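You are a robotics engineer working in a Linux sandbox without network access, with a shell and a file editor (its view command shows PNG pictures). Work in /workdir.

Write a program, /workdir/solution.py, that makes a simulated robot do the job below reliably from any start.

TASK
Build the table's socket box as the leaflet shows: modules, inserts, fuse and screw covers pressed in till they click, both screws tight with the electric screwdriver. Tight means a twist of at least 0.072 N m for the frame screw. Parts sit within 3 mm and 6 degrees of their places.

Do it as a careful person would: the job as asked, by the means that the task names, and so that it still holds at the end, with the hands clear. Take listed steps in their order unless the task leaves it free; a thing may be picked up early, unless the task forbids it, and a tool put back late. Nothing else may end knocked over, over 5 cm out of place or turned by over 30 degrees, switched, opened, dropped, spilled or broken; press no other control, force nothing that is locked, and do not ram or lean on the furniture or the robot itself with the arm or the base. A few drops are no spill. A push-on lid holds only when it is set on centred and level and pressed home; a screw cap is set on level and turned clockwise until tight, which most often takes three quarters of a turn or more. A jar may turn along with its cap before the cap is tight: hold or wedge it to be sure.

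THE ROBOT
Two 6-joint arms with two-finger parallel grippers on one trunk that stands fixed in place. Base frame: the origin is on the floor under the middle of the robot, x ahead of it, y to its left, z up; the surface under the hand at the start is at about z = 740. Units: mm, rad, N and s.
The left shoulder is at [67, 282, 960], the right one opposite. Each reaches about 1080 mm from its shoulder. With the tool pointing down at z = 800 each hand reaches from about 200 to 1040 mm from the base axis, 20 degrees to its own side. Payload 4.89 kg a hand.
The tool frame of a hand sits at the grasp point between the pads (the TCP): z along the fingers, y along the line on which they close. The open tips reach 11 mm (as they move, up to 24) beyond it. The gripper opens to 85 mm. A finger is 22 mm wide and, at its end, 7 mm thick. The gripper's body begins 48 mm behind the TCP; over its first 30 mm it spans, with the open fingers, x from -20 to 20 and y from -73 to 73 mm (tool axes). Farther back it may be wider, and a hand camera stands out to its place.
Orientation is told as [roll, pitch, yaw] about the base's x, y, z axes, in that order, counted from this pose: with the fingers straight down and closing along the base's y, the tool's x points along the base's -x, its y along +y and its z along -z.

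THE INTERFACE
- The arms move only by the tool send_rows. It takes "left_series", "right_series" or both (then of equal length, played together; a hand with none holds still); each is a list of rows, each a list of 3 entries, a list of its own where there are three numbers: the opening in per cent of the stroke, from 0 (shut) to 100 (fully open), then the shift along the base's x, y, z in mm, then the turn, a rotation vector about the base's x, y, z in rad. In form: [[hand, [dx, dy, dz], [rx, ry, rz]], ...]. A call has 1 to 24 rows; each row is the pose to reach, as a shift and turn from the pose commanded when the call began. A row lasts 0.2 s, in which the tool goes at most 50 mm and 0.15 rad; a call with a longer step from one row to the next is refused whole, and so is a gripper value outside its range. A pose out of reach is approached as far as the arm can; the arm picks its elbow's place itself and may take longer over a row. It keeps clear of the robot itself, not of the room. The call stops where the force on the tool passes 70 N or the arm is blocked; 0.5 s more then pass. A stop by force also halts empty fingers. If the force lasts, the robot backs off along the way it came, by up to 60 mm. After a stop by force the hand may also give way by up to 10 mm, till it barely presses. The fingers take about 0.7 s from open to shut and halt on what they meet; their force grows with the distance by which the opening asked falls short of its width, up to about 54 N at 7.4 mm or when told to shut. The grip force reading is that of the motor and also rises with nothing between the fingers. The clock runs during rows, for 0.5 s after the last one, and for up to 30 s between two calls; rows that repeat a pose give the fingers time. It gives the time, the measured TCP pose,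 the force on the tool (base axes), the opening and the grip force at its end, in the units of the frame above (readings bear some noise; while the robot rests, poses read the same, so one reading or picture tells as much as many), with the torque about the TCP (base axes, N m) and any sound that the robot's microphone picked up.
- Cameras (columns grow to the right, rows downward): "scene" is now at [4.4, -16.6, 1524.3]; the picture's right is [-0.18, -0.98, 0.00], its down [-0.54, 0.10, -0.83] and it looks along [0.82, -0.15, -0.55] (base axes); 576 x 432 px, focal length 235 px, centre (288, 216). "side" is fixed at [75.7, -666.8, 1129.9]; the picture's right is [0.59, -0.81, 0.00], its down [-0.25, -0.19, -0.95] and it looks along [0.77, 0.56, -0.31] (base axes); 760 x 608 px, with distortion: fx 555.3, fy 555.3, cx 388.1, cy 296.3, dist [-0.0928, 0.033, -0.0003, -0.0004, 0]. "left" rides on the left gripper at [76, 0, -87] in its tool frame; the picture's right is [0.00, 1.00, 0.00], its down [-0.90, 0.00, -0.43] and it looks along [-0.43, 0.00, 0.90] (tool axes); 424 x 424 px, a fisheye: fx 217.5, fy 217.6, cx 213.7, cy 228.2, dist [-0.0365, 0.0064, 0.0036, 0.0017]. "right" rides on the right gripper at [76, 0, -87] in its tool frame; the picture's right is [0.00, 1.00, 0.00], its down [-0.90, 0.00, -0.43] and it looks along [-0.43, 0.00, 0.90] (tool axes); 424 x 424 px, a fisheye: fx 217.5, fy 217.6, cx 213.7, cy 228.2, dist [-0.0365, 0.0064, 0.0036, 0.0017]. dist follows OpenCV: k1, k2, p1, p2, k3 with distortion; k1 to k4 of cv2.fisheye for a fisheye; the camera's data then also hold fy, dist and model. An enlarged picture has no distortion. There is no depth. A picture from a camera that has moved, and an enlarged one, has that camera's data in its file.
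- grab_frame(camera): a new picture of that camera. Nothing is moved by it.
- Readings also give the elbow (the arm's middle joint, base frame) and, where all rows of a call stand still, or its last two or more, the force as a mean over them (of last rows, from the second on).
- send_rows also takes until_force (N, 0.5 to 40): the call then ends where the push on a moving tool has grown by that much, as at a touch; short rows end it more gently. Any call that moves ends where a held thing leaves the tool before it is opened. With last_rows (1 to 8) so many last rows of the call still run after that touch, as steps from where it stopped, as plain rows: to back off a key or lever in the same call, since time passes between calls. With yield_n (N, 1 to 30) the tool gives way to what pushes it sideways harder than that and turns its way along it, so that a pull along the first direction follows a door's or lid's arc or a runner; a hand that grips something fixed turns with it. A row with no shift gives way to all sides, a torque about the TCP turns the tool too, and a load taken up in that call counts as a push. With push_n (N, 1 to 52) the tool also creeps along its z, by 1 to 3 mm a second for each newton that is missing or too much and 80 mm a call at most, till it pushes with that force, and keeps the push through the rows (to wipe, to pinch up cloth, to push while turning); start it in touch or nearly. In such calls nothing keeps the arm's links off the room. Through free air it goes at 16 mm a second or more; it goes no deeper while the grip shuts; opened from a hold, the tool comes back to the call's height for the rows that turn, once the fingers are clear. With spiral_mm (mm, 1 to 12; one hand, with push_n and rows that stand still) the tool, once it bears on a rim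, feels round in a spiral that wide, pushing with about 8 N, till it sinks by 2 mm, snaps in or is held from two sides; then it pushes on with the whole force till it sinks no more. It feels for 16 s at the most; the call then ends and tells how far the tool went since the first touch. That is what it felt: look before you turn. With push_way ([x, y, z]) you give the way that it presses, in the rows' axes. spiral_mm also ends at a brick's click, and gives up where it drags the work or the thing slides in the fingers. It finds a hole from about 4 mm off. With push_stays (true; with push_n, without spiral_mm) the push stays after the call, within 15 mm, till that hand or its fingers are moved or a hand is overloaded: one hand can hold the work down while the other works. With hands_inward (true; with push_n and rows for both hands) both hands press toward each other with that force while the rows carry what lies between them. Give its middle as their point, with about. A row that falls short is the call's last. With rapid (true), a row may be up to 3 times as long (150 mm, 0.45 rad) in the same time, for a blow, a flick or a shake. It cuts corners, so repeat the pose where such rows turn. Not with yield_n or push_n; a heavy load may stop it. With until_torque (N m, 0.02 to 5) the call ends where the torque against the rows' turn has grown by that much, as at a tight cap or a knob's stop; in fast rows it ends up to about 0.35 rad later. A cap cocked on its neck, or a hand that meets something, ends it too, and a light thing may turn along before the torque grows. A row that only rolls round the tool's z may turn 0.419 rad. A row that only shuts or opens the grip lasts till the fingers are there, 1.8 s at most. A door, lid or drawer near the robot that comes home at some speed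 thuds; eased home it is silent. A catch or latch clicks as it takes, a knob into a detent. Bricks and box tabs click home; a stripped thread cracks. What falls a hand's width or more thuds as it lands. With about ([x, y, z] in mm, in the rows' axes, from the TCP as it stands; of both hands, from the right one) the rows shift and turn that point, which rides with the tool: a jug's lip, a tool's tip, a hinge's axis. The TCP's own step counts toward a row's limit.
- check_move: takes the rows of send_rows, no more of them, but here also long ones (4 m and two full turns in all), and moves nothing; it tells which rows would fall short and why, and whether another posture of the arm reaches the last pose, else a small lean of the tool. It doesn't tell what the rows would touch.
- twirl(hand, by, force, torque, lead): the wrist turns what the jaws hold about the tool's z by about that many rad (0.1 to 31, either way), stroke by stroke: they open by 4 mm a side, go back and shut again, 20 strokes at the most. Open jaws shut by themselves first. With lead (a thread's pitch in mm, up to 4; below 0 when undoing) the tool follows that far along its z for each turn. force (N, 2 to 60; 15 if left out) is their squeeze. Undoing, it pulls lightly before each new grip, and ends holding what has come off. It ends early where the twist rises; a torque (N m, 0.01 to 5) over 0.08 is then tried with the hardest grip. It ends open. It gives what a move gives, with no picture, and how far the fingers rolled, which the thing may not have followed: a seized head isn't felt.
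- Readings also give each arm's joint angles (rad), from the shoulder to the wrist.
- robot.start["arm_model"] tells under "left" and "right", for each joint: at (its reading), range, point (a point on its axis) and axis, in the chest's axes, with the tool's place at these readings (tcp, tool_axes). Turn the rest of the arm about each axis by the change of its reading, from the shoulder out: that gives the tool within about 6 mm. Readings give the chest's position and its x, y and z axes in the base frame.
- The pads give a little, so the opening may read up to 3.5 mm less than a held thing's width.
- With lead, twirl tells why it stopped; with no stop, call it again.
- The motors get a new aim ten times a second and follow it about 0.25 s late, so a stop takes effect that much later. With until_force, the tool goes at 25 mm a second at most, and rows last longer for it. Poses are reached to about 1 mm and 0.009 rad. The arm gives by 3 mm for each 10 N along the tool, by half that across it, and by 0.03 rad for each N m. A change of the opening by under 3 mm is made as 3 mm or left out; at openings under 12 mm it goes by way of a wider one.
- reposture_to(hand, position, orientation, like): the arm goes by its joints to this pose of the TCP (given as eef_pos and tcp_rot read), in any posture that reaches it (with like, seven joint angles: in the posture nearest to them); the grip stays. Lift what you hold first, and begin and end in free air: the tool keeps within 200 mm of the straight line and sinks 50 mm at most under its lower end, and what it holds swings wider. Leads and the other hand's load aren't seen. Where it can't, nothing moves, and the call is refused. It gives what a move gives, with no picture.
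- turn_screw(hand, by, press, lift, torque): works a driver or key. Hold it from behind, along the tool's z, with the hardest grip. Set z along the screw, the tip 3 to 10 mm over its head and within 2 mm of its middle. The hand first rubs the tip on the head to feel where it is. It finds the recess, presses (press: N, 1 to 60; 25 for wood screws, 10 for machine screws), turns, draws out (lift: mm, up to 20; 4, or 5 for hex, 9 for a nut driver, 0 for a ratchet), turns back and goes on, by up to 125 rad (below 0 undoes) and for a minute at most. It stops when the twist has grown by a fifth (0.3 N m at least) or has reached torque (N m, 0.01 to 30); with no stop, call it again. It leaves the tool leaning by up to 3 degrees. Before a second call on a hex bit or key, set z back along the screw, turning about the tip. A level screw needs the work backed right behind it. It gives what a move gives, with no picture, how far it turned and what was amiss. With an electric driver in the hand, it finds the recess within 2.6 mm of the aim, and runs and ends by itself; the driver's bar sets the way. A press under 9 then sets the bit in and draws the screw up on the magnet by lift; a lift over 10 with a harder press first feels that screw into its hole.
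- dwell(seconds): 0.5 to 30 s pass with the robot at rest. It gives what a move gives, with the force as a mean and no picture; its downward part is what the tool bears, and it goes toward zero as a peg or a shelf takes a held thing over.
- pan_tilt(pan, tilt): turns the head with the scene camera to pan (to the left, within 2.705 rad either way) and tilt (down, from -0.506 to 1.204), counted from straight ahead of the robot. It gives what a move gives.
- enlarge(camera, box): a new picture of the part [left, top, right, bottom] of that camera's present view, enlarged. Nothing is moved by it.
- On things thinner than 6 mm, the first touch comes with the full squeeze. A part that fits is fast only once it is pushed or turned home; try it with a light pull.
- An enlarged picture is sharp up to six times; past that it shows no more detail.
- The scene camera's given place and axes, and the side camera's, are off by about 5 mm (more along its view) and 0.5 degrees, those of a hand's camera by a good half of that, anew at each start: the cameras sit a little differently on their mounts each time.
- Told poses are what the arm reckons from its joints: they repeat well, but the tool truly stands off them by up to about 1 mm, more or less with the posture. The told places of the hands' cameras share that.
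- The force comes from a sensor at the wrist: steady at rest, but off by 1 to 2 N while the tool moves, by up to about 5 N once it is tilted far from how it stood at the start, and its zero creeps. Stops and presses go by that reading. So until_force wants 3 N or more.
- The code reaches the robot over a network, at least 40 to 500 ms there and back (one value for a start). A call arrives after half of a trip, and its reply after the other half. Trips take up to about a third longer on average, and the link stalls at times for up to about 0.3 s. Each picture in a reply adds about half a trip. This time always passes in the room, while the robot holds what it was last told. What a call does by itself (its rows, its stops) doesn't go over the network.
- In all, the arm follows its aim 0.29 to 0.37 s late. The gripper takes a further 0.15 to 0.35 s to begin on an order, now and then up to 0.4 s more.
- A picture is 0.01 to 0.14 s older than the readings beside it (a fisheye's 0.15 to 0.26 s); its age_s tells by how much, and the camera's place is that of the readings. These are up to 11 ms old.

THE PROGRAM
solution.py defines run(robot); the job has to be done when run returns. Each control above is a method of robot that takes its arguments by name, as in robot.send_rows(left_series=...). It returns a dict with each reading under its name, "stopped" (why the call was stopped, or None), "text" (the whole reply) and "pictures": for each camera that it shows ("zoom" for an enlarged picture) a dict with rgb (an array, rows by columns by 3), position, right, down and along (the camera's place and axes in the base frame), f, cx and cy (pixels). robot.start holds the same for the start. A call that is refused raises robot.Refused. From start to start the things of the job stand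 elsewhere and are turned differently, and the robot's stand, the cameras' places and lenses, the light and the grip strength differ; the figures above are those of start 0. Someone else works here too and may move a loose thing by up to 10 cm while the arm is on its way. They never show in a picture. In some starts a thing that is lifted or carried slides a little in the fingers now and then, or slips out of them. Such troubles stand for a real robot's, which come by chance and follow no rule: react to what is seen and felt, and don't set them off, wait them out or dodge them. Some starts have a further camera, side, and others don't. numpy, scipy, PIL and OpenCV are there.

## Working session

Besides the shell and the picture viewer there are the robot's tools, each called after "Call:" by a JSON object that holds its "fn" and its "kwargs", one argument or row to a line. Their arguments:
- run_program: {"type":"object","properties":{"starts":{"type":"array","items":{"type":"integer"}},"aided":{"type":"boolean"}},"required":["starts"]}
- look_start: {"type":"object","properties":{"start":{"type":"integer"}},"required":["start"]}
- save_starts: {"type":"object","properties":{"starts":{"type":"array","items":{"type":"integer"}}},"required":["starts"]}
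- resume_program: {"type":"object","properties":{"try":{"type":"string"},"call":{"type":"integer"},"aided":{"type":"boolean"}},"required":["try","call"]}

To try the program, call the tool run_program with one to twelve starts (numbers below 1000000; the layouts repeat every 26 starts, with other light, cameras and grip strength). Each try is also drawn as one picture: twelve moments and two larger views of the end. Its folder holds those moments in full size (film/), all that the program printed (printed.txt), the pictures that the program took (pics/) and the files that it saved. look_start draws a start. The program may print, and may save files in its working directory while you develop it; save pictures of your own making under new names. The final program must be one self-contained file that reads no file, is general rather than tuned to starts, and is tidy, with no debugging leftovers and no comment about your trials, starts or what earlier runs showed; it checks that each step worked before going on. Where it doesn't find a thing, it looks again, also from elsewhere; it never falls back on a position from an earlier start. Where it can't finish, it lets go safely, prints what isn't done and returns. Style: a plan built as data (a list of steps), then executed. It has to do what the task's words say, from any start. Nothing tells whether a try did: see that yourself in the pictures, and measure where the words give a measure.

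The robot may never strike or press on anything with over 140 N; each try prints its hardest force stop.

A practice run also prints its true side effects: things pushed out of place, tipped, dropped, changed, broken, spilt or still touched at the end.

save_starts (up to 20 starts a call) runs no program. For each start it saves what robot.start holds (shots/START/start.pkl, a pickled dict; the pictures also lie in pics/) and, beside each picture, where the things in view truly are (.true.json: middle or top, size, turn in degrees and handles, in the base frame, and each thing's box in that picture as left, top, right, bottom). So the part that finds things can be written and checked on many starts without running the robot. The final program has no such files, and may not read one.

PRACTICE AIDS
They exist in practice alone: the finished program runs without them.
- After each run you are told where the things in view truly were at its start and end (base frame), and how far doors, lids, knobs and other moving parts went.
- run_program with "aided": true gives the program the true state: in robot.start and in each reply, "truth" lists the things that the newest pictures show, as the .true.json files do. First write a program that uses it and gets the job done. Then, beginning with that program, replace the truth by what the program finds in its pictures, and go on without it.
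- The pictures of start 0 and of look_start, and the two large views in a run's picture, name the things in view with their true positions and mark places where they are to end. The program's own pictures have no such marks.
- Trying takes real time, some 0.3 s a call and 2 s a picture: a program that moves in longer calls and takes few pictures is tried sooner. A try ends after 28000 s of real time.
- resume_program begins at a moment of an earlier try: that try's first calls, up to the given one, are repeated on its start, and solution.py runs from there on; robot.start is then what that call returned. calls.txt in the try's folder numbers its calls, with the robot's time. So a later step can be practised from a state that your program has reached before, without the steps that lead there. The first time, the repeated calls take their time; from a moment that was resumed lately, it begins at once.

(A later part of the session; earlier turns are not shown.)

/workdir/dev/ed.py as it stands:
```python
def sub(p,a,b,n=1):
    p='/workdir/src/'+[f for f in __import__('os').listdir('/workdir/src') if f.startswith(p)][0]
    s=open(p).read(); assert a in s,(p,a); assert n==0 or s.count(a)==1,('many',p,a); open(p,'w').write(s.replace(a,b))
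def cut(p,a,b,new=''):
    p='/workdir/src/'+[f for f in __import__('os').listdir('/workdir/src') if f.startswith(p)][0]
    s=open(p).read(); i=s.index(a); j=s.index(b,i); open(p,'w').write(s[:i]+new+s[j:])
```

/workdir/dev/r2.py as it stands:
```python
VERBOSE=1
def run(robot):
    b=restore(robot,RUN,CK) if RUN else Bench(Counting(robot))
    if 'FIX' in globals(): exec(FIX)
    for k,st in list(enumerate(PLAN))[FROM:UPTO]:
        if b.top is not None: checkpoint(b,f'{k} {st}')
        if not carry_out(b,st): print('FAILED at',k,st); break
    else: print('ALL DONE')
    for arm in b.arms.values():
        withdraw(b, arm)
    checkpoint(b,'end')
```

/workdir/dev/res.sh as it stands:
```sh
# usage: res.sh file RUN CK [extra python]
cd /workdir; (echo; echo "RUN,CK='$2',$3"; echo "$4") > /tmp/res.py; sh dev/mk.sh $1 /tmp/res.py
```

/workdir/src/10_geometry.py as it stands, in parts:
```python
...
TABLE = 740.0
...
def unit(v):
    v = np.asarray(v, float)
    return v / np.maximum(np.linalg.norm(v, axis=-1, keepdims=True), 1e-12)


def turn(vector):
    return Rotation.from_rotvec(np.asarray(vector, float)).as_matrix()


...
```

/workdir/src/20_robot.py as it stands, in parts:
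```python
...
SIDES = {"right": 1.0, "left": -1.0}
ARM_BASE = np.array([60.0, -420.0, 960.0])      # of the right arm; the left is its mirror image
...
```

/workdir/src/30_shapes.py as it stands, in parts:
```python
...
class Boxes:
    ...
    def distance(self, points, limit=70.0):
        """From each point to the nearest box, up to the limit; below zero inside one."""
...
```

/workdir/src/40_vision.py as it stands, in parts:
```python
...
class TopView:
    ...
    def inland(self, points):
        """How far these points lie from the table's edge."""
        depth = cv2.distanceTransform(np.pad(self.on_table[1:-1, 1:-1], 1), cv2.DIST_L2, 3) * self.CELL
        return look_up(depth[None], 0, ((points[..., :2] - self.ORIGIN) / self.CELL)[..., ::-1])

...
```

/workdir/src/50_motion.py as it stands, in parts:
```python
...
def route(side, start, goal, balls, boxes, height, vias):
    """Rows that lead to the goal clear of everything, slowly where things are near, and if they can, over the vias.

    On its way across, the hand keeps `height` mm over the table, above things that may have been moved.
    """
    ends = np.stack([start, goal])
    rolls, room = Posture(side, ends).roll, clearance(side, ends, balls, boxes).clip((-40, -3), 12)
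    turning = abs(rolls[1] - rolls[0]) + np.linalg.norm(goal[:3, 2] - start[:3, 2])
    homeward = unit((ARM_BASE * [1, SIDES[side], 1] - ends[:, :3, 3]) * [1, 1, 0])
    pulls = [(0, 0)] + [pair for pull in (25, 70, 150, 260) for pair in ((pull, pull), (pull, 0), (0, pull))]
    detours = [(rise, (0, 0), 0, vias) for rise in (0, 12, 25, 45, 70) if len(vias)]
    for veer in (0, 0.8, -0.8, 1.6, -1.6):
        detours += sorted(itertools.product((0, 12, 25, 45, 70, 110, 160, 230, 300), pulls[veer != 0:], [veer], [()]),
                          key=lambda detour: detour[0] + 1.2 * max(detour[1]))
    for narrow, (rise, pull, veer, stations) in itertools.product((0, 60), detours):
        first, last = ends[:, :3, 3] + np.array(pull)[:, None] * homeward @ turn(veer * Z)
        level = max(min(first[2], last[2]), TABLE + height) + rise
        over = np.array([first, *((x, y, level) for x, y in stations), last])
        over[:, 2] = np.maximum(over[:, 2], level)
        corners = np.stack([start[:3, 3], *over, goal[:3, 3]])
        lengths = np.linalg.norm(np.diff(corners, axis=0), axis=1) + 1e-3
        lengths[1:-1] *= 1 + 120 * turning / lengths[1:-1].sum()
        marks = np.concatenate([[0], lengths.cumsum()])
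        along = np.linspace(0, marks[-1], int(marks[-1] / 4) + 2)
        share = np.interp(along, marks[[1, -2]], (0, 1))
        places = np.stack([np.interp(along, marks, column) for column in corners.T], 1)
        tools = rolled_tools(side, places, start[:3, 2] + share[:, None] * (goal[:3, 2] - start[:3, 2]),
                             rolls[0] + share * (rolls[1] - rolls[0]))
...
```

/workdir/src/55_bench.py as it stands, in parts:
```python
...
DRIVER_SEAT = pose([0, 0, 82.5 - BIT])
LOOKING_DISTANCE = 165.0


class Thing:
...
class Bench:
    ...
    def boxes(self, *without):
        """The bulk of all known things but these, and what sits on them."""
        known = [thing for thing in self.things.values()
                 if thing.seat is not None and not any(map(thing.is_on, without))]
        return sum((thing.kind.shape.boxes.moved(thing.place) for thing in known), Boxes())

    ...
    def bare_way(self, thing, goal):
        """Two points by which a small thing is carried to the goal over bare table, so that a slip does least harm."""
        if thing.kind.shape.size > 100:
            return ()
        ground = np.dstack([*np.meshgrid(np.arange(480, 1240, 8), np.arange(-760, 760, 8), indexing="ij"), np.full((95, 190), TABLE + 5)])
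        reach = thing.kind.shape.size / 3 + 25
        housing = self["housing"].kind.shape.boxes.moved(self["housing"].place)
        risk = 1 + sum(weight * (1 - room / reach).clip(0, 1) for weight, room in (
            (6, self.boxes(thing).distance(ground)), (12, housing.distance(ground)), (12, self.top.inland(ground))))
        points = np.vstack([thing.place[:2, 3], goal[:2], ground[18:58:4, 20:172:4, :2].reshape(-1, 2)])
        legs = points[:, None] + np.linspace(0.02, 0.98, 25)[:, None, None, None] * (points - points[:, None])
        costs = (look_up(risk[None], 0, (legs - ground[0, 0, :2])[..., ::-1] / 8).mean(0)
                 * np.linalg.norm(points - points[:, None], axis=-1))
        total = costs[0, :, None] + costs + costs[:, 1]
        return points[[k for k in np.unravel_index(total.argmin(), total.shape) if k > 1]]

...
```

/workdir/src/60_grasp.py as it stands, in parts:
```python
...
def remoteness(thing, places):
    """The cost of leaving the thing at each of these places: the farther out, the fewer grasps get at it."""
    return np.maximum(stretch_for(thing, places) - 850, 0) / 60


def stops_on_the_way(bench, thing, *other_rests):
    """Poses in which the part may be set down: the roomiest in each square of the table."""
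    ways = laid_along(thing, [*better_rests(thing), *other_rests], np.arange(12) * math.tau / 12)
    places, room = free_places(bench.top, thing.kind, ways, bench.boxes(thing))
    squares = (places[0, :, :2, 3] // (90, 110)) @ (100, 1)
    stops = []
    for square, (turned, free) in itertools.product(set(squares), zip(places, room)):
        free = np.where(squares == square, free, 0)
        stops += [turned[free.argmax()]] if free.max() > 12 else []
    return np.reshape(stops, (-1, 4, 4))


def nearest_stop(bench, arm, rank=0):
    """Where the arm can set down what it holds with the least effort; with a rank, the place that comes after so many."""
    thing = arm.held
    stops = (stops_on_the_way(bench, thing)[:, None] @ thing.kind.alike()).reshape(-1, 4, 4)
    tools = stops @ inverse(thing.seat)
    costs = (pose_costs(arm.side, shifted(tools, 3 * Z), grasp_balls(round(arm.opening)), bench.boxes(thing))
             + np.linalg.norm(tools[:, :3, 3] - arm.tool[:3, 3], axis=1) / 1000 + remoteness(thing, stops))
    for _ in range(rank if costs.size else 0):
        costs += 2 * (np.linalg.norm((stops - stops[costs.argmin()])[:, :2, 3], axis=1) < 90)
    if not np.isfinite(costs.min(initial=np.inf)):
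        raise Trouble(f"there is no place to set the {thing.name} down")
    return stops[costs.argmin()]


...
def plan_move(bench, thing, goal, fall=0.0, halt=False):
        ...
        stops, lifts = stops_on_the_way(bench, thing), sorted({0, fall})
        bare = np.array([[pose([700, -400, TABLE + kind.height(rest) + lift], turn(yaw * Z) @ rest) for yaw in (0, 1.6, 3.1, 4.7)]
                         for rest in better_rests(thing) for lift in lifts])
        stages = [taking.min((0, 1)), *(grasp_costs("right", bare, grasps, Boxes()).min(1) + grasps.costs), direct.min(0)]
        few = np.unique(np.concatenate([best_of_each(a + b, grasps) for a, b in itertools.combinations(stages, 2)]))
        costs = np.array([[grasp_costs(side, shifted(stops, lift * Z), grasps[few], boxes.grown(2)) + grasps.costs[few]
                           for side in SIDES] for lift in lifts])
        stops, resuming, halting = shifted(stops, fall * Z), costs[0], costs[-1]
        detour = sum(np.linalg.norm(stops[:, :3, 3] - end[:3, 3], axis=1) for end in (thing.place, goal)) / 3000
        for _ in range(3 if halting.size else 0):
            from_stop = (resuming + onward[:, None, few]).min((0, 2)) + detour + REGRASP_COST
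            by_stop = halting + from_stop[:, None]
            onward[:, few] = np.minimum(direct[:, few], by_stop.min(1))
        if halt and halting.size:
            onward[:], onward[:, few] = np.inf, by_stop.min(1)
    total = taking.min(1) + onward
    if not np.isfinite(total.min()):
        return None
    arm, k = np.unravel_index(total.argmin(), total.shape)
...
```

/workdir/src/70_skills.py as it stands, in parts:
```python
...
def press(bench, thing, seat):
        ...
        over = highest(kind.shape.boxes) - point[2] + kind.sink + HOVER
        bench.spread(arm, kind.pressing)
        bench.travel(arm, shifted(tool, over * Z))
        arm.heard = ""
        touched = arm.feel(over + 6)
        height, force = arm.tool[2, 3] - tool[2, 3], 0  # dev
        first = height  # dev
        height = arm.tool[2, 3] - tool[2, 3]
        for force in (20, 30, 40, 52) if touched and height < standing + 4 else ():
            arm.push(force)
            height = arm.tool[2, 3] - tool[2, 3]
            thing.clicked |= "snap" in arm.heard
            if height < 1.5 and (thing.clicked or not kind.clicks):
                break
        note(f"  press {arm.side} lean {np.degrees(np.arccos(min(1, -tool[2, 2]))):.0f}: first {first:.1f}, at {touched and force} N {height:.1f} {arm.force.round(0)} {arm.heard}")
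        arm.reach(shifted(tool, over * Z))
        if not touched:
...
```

```bash
cd /workdir && cat > /tmp/e.py <<'E'
exec(open('/workdir/dev/ed.py').read())
sub('70','if touched and height < standing + 4 else ()','if touched and height < max(standing, 0) + 4 else ()')
sub('55','''        risk = 1 + sum(weight * (1 - room / reach).clip(0, 1) for weight, room in (
            (6, self.boxes(thing).distance(ground)), (12, housing.distance(ground)), (12, self.top.inland(ground))))
''','''        risk = 1 + sum(weight * (1 - room).clip(0, 1) for weight, room in (
            (6, self.boxes(thing).distance(ground) / reach), (12, housing.distance(ground) / reach),
            (8, self.top.inland(ground) / reach), (4, self.top.inland(ground) / BOUNCE)))
''')
sub('55','LOOKING_DISTANCE = 165.0\n','LOOKING_DISTANCE = 165.0\nBOUNCE = 120.0      # how far a small part may go if it falls out of the hand\n')
sub('60','''for end in (thing.place, goal)) / 3000
''','''for end in (thing.place, goal)) / 3000
        detour += exposure(bench, stops)
''')
sub('60','''def stops_on_the_way(''','''def exposure(bench, places):
    """The cost of handling a part at each of these places: near the table's edge, it may fall off."""
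    return 0.5 * (1 - bench.top.inland(places[..., :3, 3]) / BOUNCE).clip(0, 1)


def stops_on_the_way(''')
sub('60','''axis=1) / 1000 + remoteness(thing, stops))''','''axis=1) / 1000 + remoteness(thing, stops)
             + exposure(bench, stops))''')
sub('50','''    detours = [(rise, (0, 0), 0, vias) for rise in (0, 12, 25, 45, 70) if len(vias)]
''','''    rises = (0, 12, 25, 45, 70, 110, 160, 230, 300)
    detours = [(lift, rise, (0, 0), 0, vias) for rise in rises[:5] for lift in rises if lift <= rise and len(vias)]
''')
sub('50','''        detours += sorted(itertools.product((0, 12, 25, 45, 70, 110, 160, 230, 300), pulls[veer != 0:], [veer], [()]),
                          key=lambda detour: detour[0] + 1.2 * max(detour[1]))
    for narrow, (rise, pull, veer, stations) in itertools.product((0, 60), detours):''','''        detours += sorted(((rise, rise, pull, veer, ()) for rise in rises for pull in pulls[veer != 0:]),
                          key=lambda detour: detour[0] + 1.2 * max(detour[2]))
    for narrow, (lift, rise, pull, veer, stations) in itertools.product((0, 60), detours):''')
sub('50','''        over[:, 2] = np.maximum(over[:, 2], level)
''','''        over[:, 2] = np.maximum(over[:, 2], level + (lift - rise) * (np.arange(len(over)) == 0))
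''')
E
python3 /tmp/e.py; cat dev/t34.py | head -40; grep -n "ck 494" -A22 runs/065_start54/trace.txt | cut -c1-220
```

```text
exec(open('/workdir/dev/lib.py').read())
import re
def rp(run,n):
    d=pickle.load(open(f'runs/{run}/d{n:03d}.pkl','rb'))
    v=View(Picture(**d['picture'])); v.blockers=Boxes(*d['blockers']); s=Shape(1); s.edges,s.spots,s.colours,s.boxes=d['edges'].astype(float),d['spots'].astype(float),d['colours'],Boxes(*d['boxes'])
    return v,s,d['guess'],d['place'],d['label']
if __name__=='__main__':
    ims=[]
    for run,n in [('047_start2',45),('047_start3',36),('047_start3',63),('047_start3',108),('047_start11',28),('047_start11',86),('047_start10',65),('047_start10',44)]:
        v,s,g,p,l=rp(run,n)
        im=draw(v,s,g,k=2,col=(255,0,0),gamma=0.75); im=draw(v,s,p,im,k=2)
        c=np.int32(v.picture.project(g[:3,3])*2); r=200
        im=cv2.copyMakeBorder(im,r,r,r,r,0)[c[1]:c[1]+2*r,c[0]:c[0]+2*r]
        ims.append(im)
    sheet(ims,4,rot=True)
597:ck 494 11 fit in the yellow insert
598-      r n7 d[-162.5  -32.3   -5.6] at [ 651.3 -152.9  831.2] err [0.23 0.34 0.65] [ 3. -9. -4.] F[0. 1. 0.] w0.0   
599-      r n2 d[-16.   -3.3 -13.3] at [ 634.8 -156.1  817.5] err [-0.34  0.31  0.03] [-4.  1. -6.] F[1. 0. 0.] w0.0 {'until_force': 9}  
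600-  #80 inspect yellow insert 0.95 lead 5.0 [ 0.4 -0.1 -0.7] true-est [0.5 0.5 0.2] tilt 90/90
601-yellow insert: r w17 60>-30 c2.5
602-      r n1 d[0. 0. 0.] at [ 634.8 -156.   817.4] err [-0.26  0.33 -0.07] [-3.  1. -4.] F[1. 0. 0.] w24.9   
603-      r n20 d[-0.9 -5.9 12.5] at [ 633.8 -162.4  829.7] err [-0.32 -0.26 -0.3 ] [-1.  0.  0.] F[-1.  1.  0.] w24.9   
604-      r n9 d[-0.4 -2.8  0. ] at [ 633.7 -165.1  829.8] err [ 0.02 -0.09 -0.2 ] [-2. -2.  2.] F[-0.  2.  0.] w24.9   
605-      r n3 d[ -0.    0.  -47.3] at [ 633.6 -165.   782.9] err [-0.08  0.02  0.19] [-2.  2.  4.] F[-1.  1.  0.] w24.9 {'until_force': 9}  
606-  #81 confirm yellow insert 0.94 [0.4 0.6 1.1]
607-      r n2 d[0.5 0.5 1. ] at [ 634.6 -164.5  783.7] err [ 0.39 -0.04 -0.08] [-2.  2.  1.] F[-1.  2.  0.] w24.9   
608-      r n20 d[  0.    0.  -28.2] at [ 634.4 -164.6  761.4] err [ 0.12 -0.13  5.85] [-2.  1.  1.] F[-0.  2.  2.] w24.9 {'until_force': 4} stopped in row 18 (right hand): the force on the tool changed by as much as was
609-      r n11 d[-0.1  0.1 -5.8] at [ 634.4 -164.6  761.4] err [ 0.12 -0.13  5.85] [-2.  1.  1.] F[-0.  2.  1.] w24.9 {'until_force': 4} stopped in row 4 (right hand): the force on the tool changed by as much as was ask
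610-  take: touched -0.2 floor 1.8 force [-0.  2.  1.]
611-      r n2 d[-0.2  0.1  1.8] at [ 634.2 -165.4  762.7] err [-0.01 -0.94 -0.54] [6. 0. 0.] F[-1.  2.  0.] w24.9   
612-      r n1 d[0. 0. 0.] at [ 634.3 -164.7  762.9] err [ 0.09  0.23 -0.07] [3. 0. 0.] F[-1.  2.  0.] w16.8   
613-  take: width 16.8 force [-1.  2.  0.] seat [ 0.2 -0.2 -0.1]
614-      r n3 d[ 0.  0. 10.] at [ 634.4 -164.3  773.4] err [0.16 0.55 0.45] [2. 0. 0.] F[-1.  2. -0.] w16.8   
615-      r n20 d[96.  12.2 70. ] at [ 646.1 -163.3  843. ] err [-8.416e+01 -1.076e+01 -6.000e-02] [  860.   869. -1237.] F[-1.  2.  0.] w0.0  stopped in row 5 (right hand): the held thing left the tool; the commanded po
616-      r n1 d[0. 0. 0.] at [ 646.1 -163.4  843. ] err [ 0.  -0.1  0. ] [ 1.  0. -1.] F[-1.  2.  0.] w0.0   
617-      r n4 d[ 0.  0. 30.] at [ 646.1 -163.5  873. ] err [ 0.   -0.15  0.  ] [ 1.  0. -1.] F[-1.  2. -1.] w0.0   
618-      l n2 d[0. 0. 0.] at [ 460.   449.6 1050.1] err [ 0.02 -0.37  0.08] [2. 4. 2.] F[ 0. -0.  0.] w22.5   
619-      r n1 d[0. 0. 0.] at [ 646.1 -163.5  873.1] err [ 0.  -0.1  0.1] [ 0.  0. -0.] F[-1.  2. -1.] w85.2   
```

```bash
cd /workdir && cat > /tmp/e.py <<'E'
exec(open('/workdir/dev/ed.py').read())
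cut('50','''    homeward = unit(''','''        corners = np.stack([start''','''    feet, rises = ends[:, :2, 3], (0, 12, 25, 45, 70, 110, 160, 230, 300)
    homeward = unit((ARM_BASE * [1, SIDES[side], 1] - ends[:, :3, 3]) * [1, 1, 0])
    pulls = [(0, 0)] + [pair for pull in (25, 70, 150, 260) for pair in ((pull, pull), (pull, 0), (0, pull))]
    detours = [(rise, [*lead, *vias, feet[1]]) for rise in rises[:5] for lead in ([], feet[:1]) if len(vias)]
    for veer in (0, 0.8, -0.8, 1.6, -1.6):
        ways = sorted(itertools.product(rises, pulls[veer != 0:]), key=lambda way: way[0] + 1.2 * max(way[1]))
        detours += [(rise, feet + np.array(pull)[:, None] * homeward @ turn(veer * Z)[:, :2]) for rise, pull in ways]
    for narrow, (rise, stations) in itertools.product((0, 60), detours):
        level = max(ends[:, 2, 3].min(), TABLE + height) + rise
        over = np.column_stack([stations, np.full(len(stations), level)])
        over[[0, -1], 2] = np.maximum(ends[:, 2, 3], level)
''')
E
python3 /tmp/e.py; sed -n 28,62p src/50_motion.py; sh dev/res.sh dev/r2.py 065_start54 494 "FROM,UPTO=11,12; OFFSETS=(0,0); VERBOSE=1"
```

```text
    out[ok] = np.minimum(gaps(apply(tools[ok], balls[:, :3]), balls[:, 3], boxes),
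                         gaps(posture.centres[ok], posture.radii, boxes))
    return out


def route(side, start, goal, balls, boxes, height, vias):
    """Rows that lead to the goal clear of everything, slowly where things are near, and if they can, over the vias.

    On its way across, the hand keeps `height` mm over the table, above things that may have been moved.
    """
    ends = np.stack([start, goal])
    rolls, room = Posture(side, ends).roll, clearance(side, ends, balls, boxes).clip((-40, -3), 12)
    turning = abs(rolls[1] - rolls[0]) + np.linalg.norm(goal[:3, 2] - start[:3, 2])
    feet, rises = ends[:, :2, 3], (0, 12, 25, 45, 70, 110, 160, 230, 300)
    homeward = unit((ARM_BASE * [1, SIDES[side], 1] - ends[:, :3, 3]) * [1, 1, 0])
    pulls = [(0, 0)] + [pair for pull in (25, 70, 150, 260) for pair in ((pull, pull), (pull, 0), (0, pull))]
    detours = [(rise, [*lead, *vias, feet[1]]) for rise in rises[:5] for lead in ([], feet[:1]) if len(vias)]
    for veer in (0, 0.8, -0.8, 1.6, -1.6):
        ways = sorted(itertools.product(rises, pulls[veer != 0:]), key=lambda way: way[0] + 1.2 * max(way[1]))
        detours += [(rise, feet + np.array(pull)[:, None] * homeward @ turn(veer * Z)[:, :2]) for rise, pull in ways]
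    for narrow, (rise, stations) in itertools.product((0, 60), detours):
        level = max(ends[:, 2, 3].min(), TABLE + height) + rise
        over = np.column_stack([stations, np.full(len(stations), level)])
        over[[0, -1], 2] = np.maximum(ends[:, 2, 3], level)
        corners = np.stack([start[:3, 3], *over, goal[:3, 3]])
        lengths = np.linalg.norm(np.diff(corners, axis=0), axis=1) + 1e-3
        lengths[1:-1] *= 1 + 120 * turning / lengths[1:-1].sum()
        marks = np.concatenate([[0], lengths.cumsum()])
        along = np.linspace(0, marks[-1], int(marks[-1] / 4) + 2)
        share = np.interp(along, marks[[1, -2]], (0, 1))
        places = np.stack([np.interp(along, marks, column) for column in corners.T], 1)
        tools = rolled_tools(side, places, start[:3, 2] + share[:, None] * (goal[:3, 2] - start[:3, 2]),
                             rolls[0] + share * (rolls[1] - rolls[0]))
        widening = 0.15 * np.maximum(along - narrow, 0)
        wanted = np.minimum(np.minimum(room[0] + widening, room[1] + widening[::-1]), 12) - 1 - narrow / 60
```

Call:
{"fn": "resume_program", "kwargs": {
  "try": "runs/065_start54",
  "call": 494,
  "aided": true
}}

```text
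start 54: the program ran to its end; ended at 1039 s after 36 calls; force stops 0; side effects: none; picture: runs/070_start54/film.png
truly, at the start (base frame, mm): socket box housing middle [809.0, -59.0, 760.0], turned -87.0 degrees; power inlet middle [946.0, -172.0, 753.0], turned 34.0 degrees; cable grommet middle [816.0, -545.0, 753.0], turned 95.0 degrees; trim frame middle [710.0, -100.0, 745.0], turned -90.0 degrees; switch module middle [726.0, 185.0, 763.0], turned -118.0 degrees; mains module middle [962.0, 56.0, 762.0], turned -17.0 degrees; mains module middle [793.0, 338.0, 762.0], turned 81.0 degrees; charger module middle [1004.0, 316.0, 762.0], turned -125.0 degrees; grey jack carrier middle [800.0, 234.0, 762.0], turned 92.0 degrees; beige jack carrier middle [952.0, -23.0, 762.0], turned -5.0 degrees; blue network insert middle [658.0, -595.0, 747.0], turned -86.0 degrees; yellow network insert middle [652.0, -146.0, 747.0], turned 46.0 degrees; purple video insert middle [653.0, -259.0, 747.0], turned 77.0 degrees; green audio insert middle [707.0, -419.0, 747.0], turned 54.0 degrees; fuse carrier middle [805.0, -494.0, 746.0], turned -163.0 degrees; frame screw middle [645.0, -45.0, 744.0], turned 137.0 degrees
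truly, at the end (base frame, mm): socket box housing middle [809.0, -59.0, 760.0], turned -87.0 degrees; power inlet middle [799.0, 114.0, 767.0], turned 93.0 degrees; cable grommet middle [819.0, -233.0, 767.0], turned -87.0 degrees; trim frame middle [710.0, -100.0, 745.0], turned -90.0 degrees; switch module middle [802.0, 63.0, 771.0], turned -87.0 degrees; mains module middle [808.0, -35.0, 770.0], turned -87.0 degrees; mains module middle [805.0, 14.0, 770.0], turned -87.0 degrees; charger module middle [810.0, -84.0, 770.0], turned 93.0 degrees; grey jack carrier middle [813.0, -133.0, 770.0], turned -87.0 degrees; beige jack carrier middle [816.0, -182.0, 770.0], turned -87.0 degrees; blue network insert middle [813.0, -122.0, 782.0], turned 94.0 degrees; yellow network insert middle [814.0, -143.0, 782.0], turned -88.0 degrees; purple video insert middle [745.0, 118.0, 748.0], turned 135.0 degrees; green audio insert middle [707.0, -419.0, 747.0], turned 54.0 degrees; fuse carrier middle [803.0, 52.0, 784.0], turned -160.0 degrees; frame screw middle [645.0, -45.0, 744.0], turned 137.0 degrees
yellow insert: r w17 60>-30 c2.5
  #2 held 0.53 [-1.  -0.1 -0.5] -0.0 true-est [-0.4  3.1 -1.1] tilt 4/0
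  #4 held 0.53 [ 0.1 -0.1  0. ] -0.0 true-est [-0.4  3.2 -1.5] tilt 4/0
  in: touched True sunk -1.9 of 10.1 force [1. 1. 1.] 
  push 0: sunk -1.7 moved [ 0.3 -0.2 -0.2]  
  push 3: sunk 10.4 moved [  0.4  -2.9 -11.5]  it sank and bears again, or i 
  press right lean 0: first 1.8, at 30 N 0.2 [-7. -3. 29.] heard: snap
ALL DONE
```

```bash
cd /workdir; ls; ls src dev; wc -l src/*; ls runs | tail -8
```

```text
d000.jpg
d000.pkl
dev
pics
runs
shots
solution.py
src
start0
trace.txt
dev:
adj.py
base0.py
bench0.pkl
bench1.pkl
bench10.pkl
bench14.pkl
bench15.pkl
bench16.pkl
bench17.pkl
bench3.pkl
bench6.pkl
bench9.pkl
c1.py
c2.py
colours.pkl
d.py
e1.py
e10.py
e11.py
e12.py
e13.py
e14.py
e15.py
e2.py
e3.py
e4.py
e5.py
e6.py
e7.py
e8.py
e9.py
ed.py
final.py
final_068.py
fing.pkl
found0.pkl
found1.pkl
found10.pkl
found14.pkl
found15.pkl
found16.pkl
found17.pkl
found3.pkl
found6.pkl
found9.pkl
geo.py
head.txt
lay.py
lib.py
mk.sh
mont.py
off.py
offl.py
p.py
r1.py
r2.py
res.sh
sim.py
survey0.pkl
survey1.pkl
survey10.pkl
survey14.pkl
survey15.pkl
survey16.pkl
survey17.pkl
survey3.pkl
survey6.pkl
survey9.pkl
t1.py
t10.py
t11.py
t12.py
t13.py
t14.py
t15.py
t16.py
t17.py
t18.py
t19.py
t2.py
t20.py
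t21.py
t22.py
t23.py
t24.py
t25.py
t26.py
t27.py
t28.py
t29.py
t3.py
t30.py
t31.py
t32.py
t33.py
t34.py
t35.py
t36.py
t37.py
t38.py
t39.py
t4.py
t40.py
t41.py
t42.py
t43.py
t44.py
t45.py
t5.py
t50.py
t51.py
t52.py
t6.py
t60.py
t61.py
t62.py
t63.py
t7.py
t70.py
t71.py
t72.py
t73.py
t8.py
t9.py
x1.py

src:
05_dev.py
10_geometry.py
20_robot.py
30_shapes.py
35_parts.py
40_vision.py
50_motion.py
55_bench.py
60_grasp.py
70_skills.py
80_plan.py
    71 src/05_dev.py
    92 src/10_geometry.py
   238 src/20_robot.py
   212 src/30_shapes.py
   294 src/35_parts.py
   458 src/40_vision.py
    81 src/50_motion.py
   258 src/55_bench.py
   239 src/60_grasp.py
   515 src/70_skills.py
    81 src/80_plan.py
  2539 total
068_start69
068_start70
068_start71
068_start72
068_start73
069_start61
069_start63
070_start54
```

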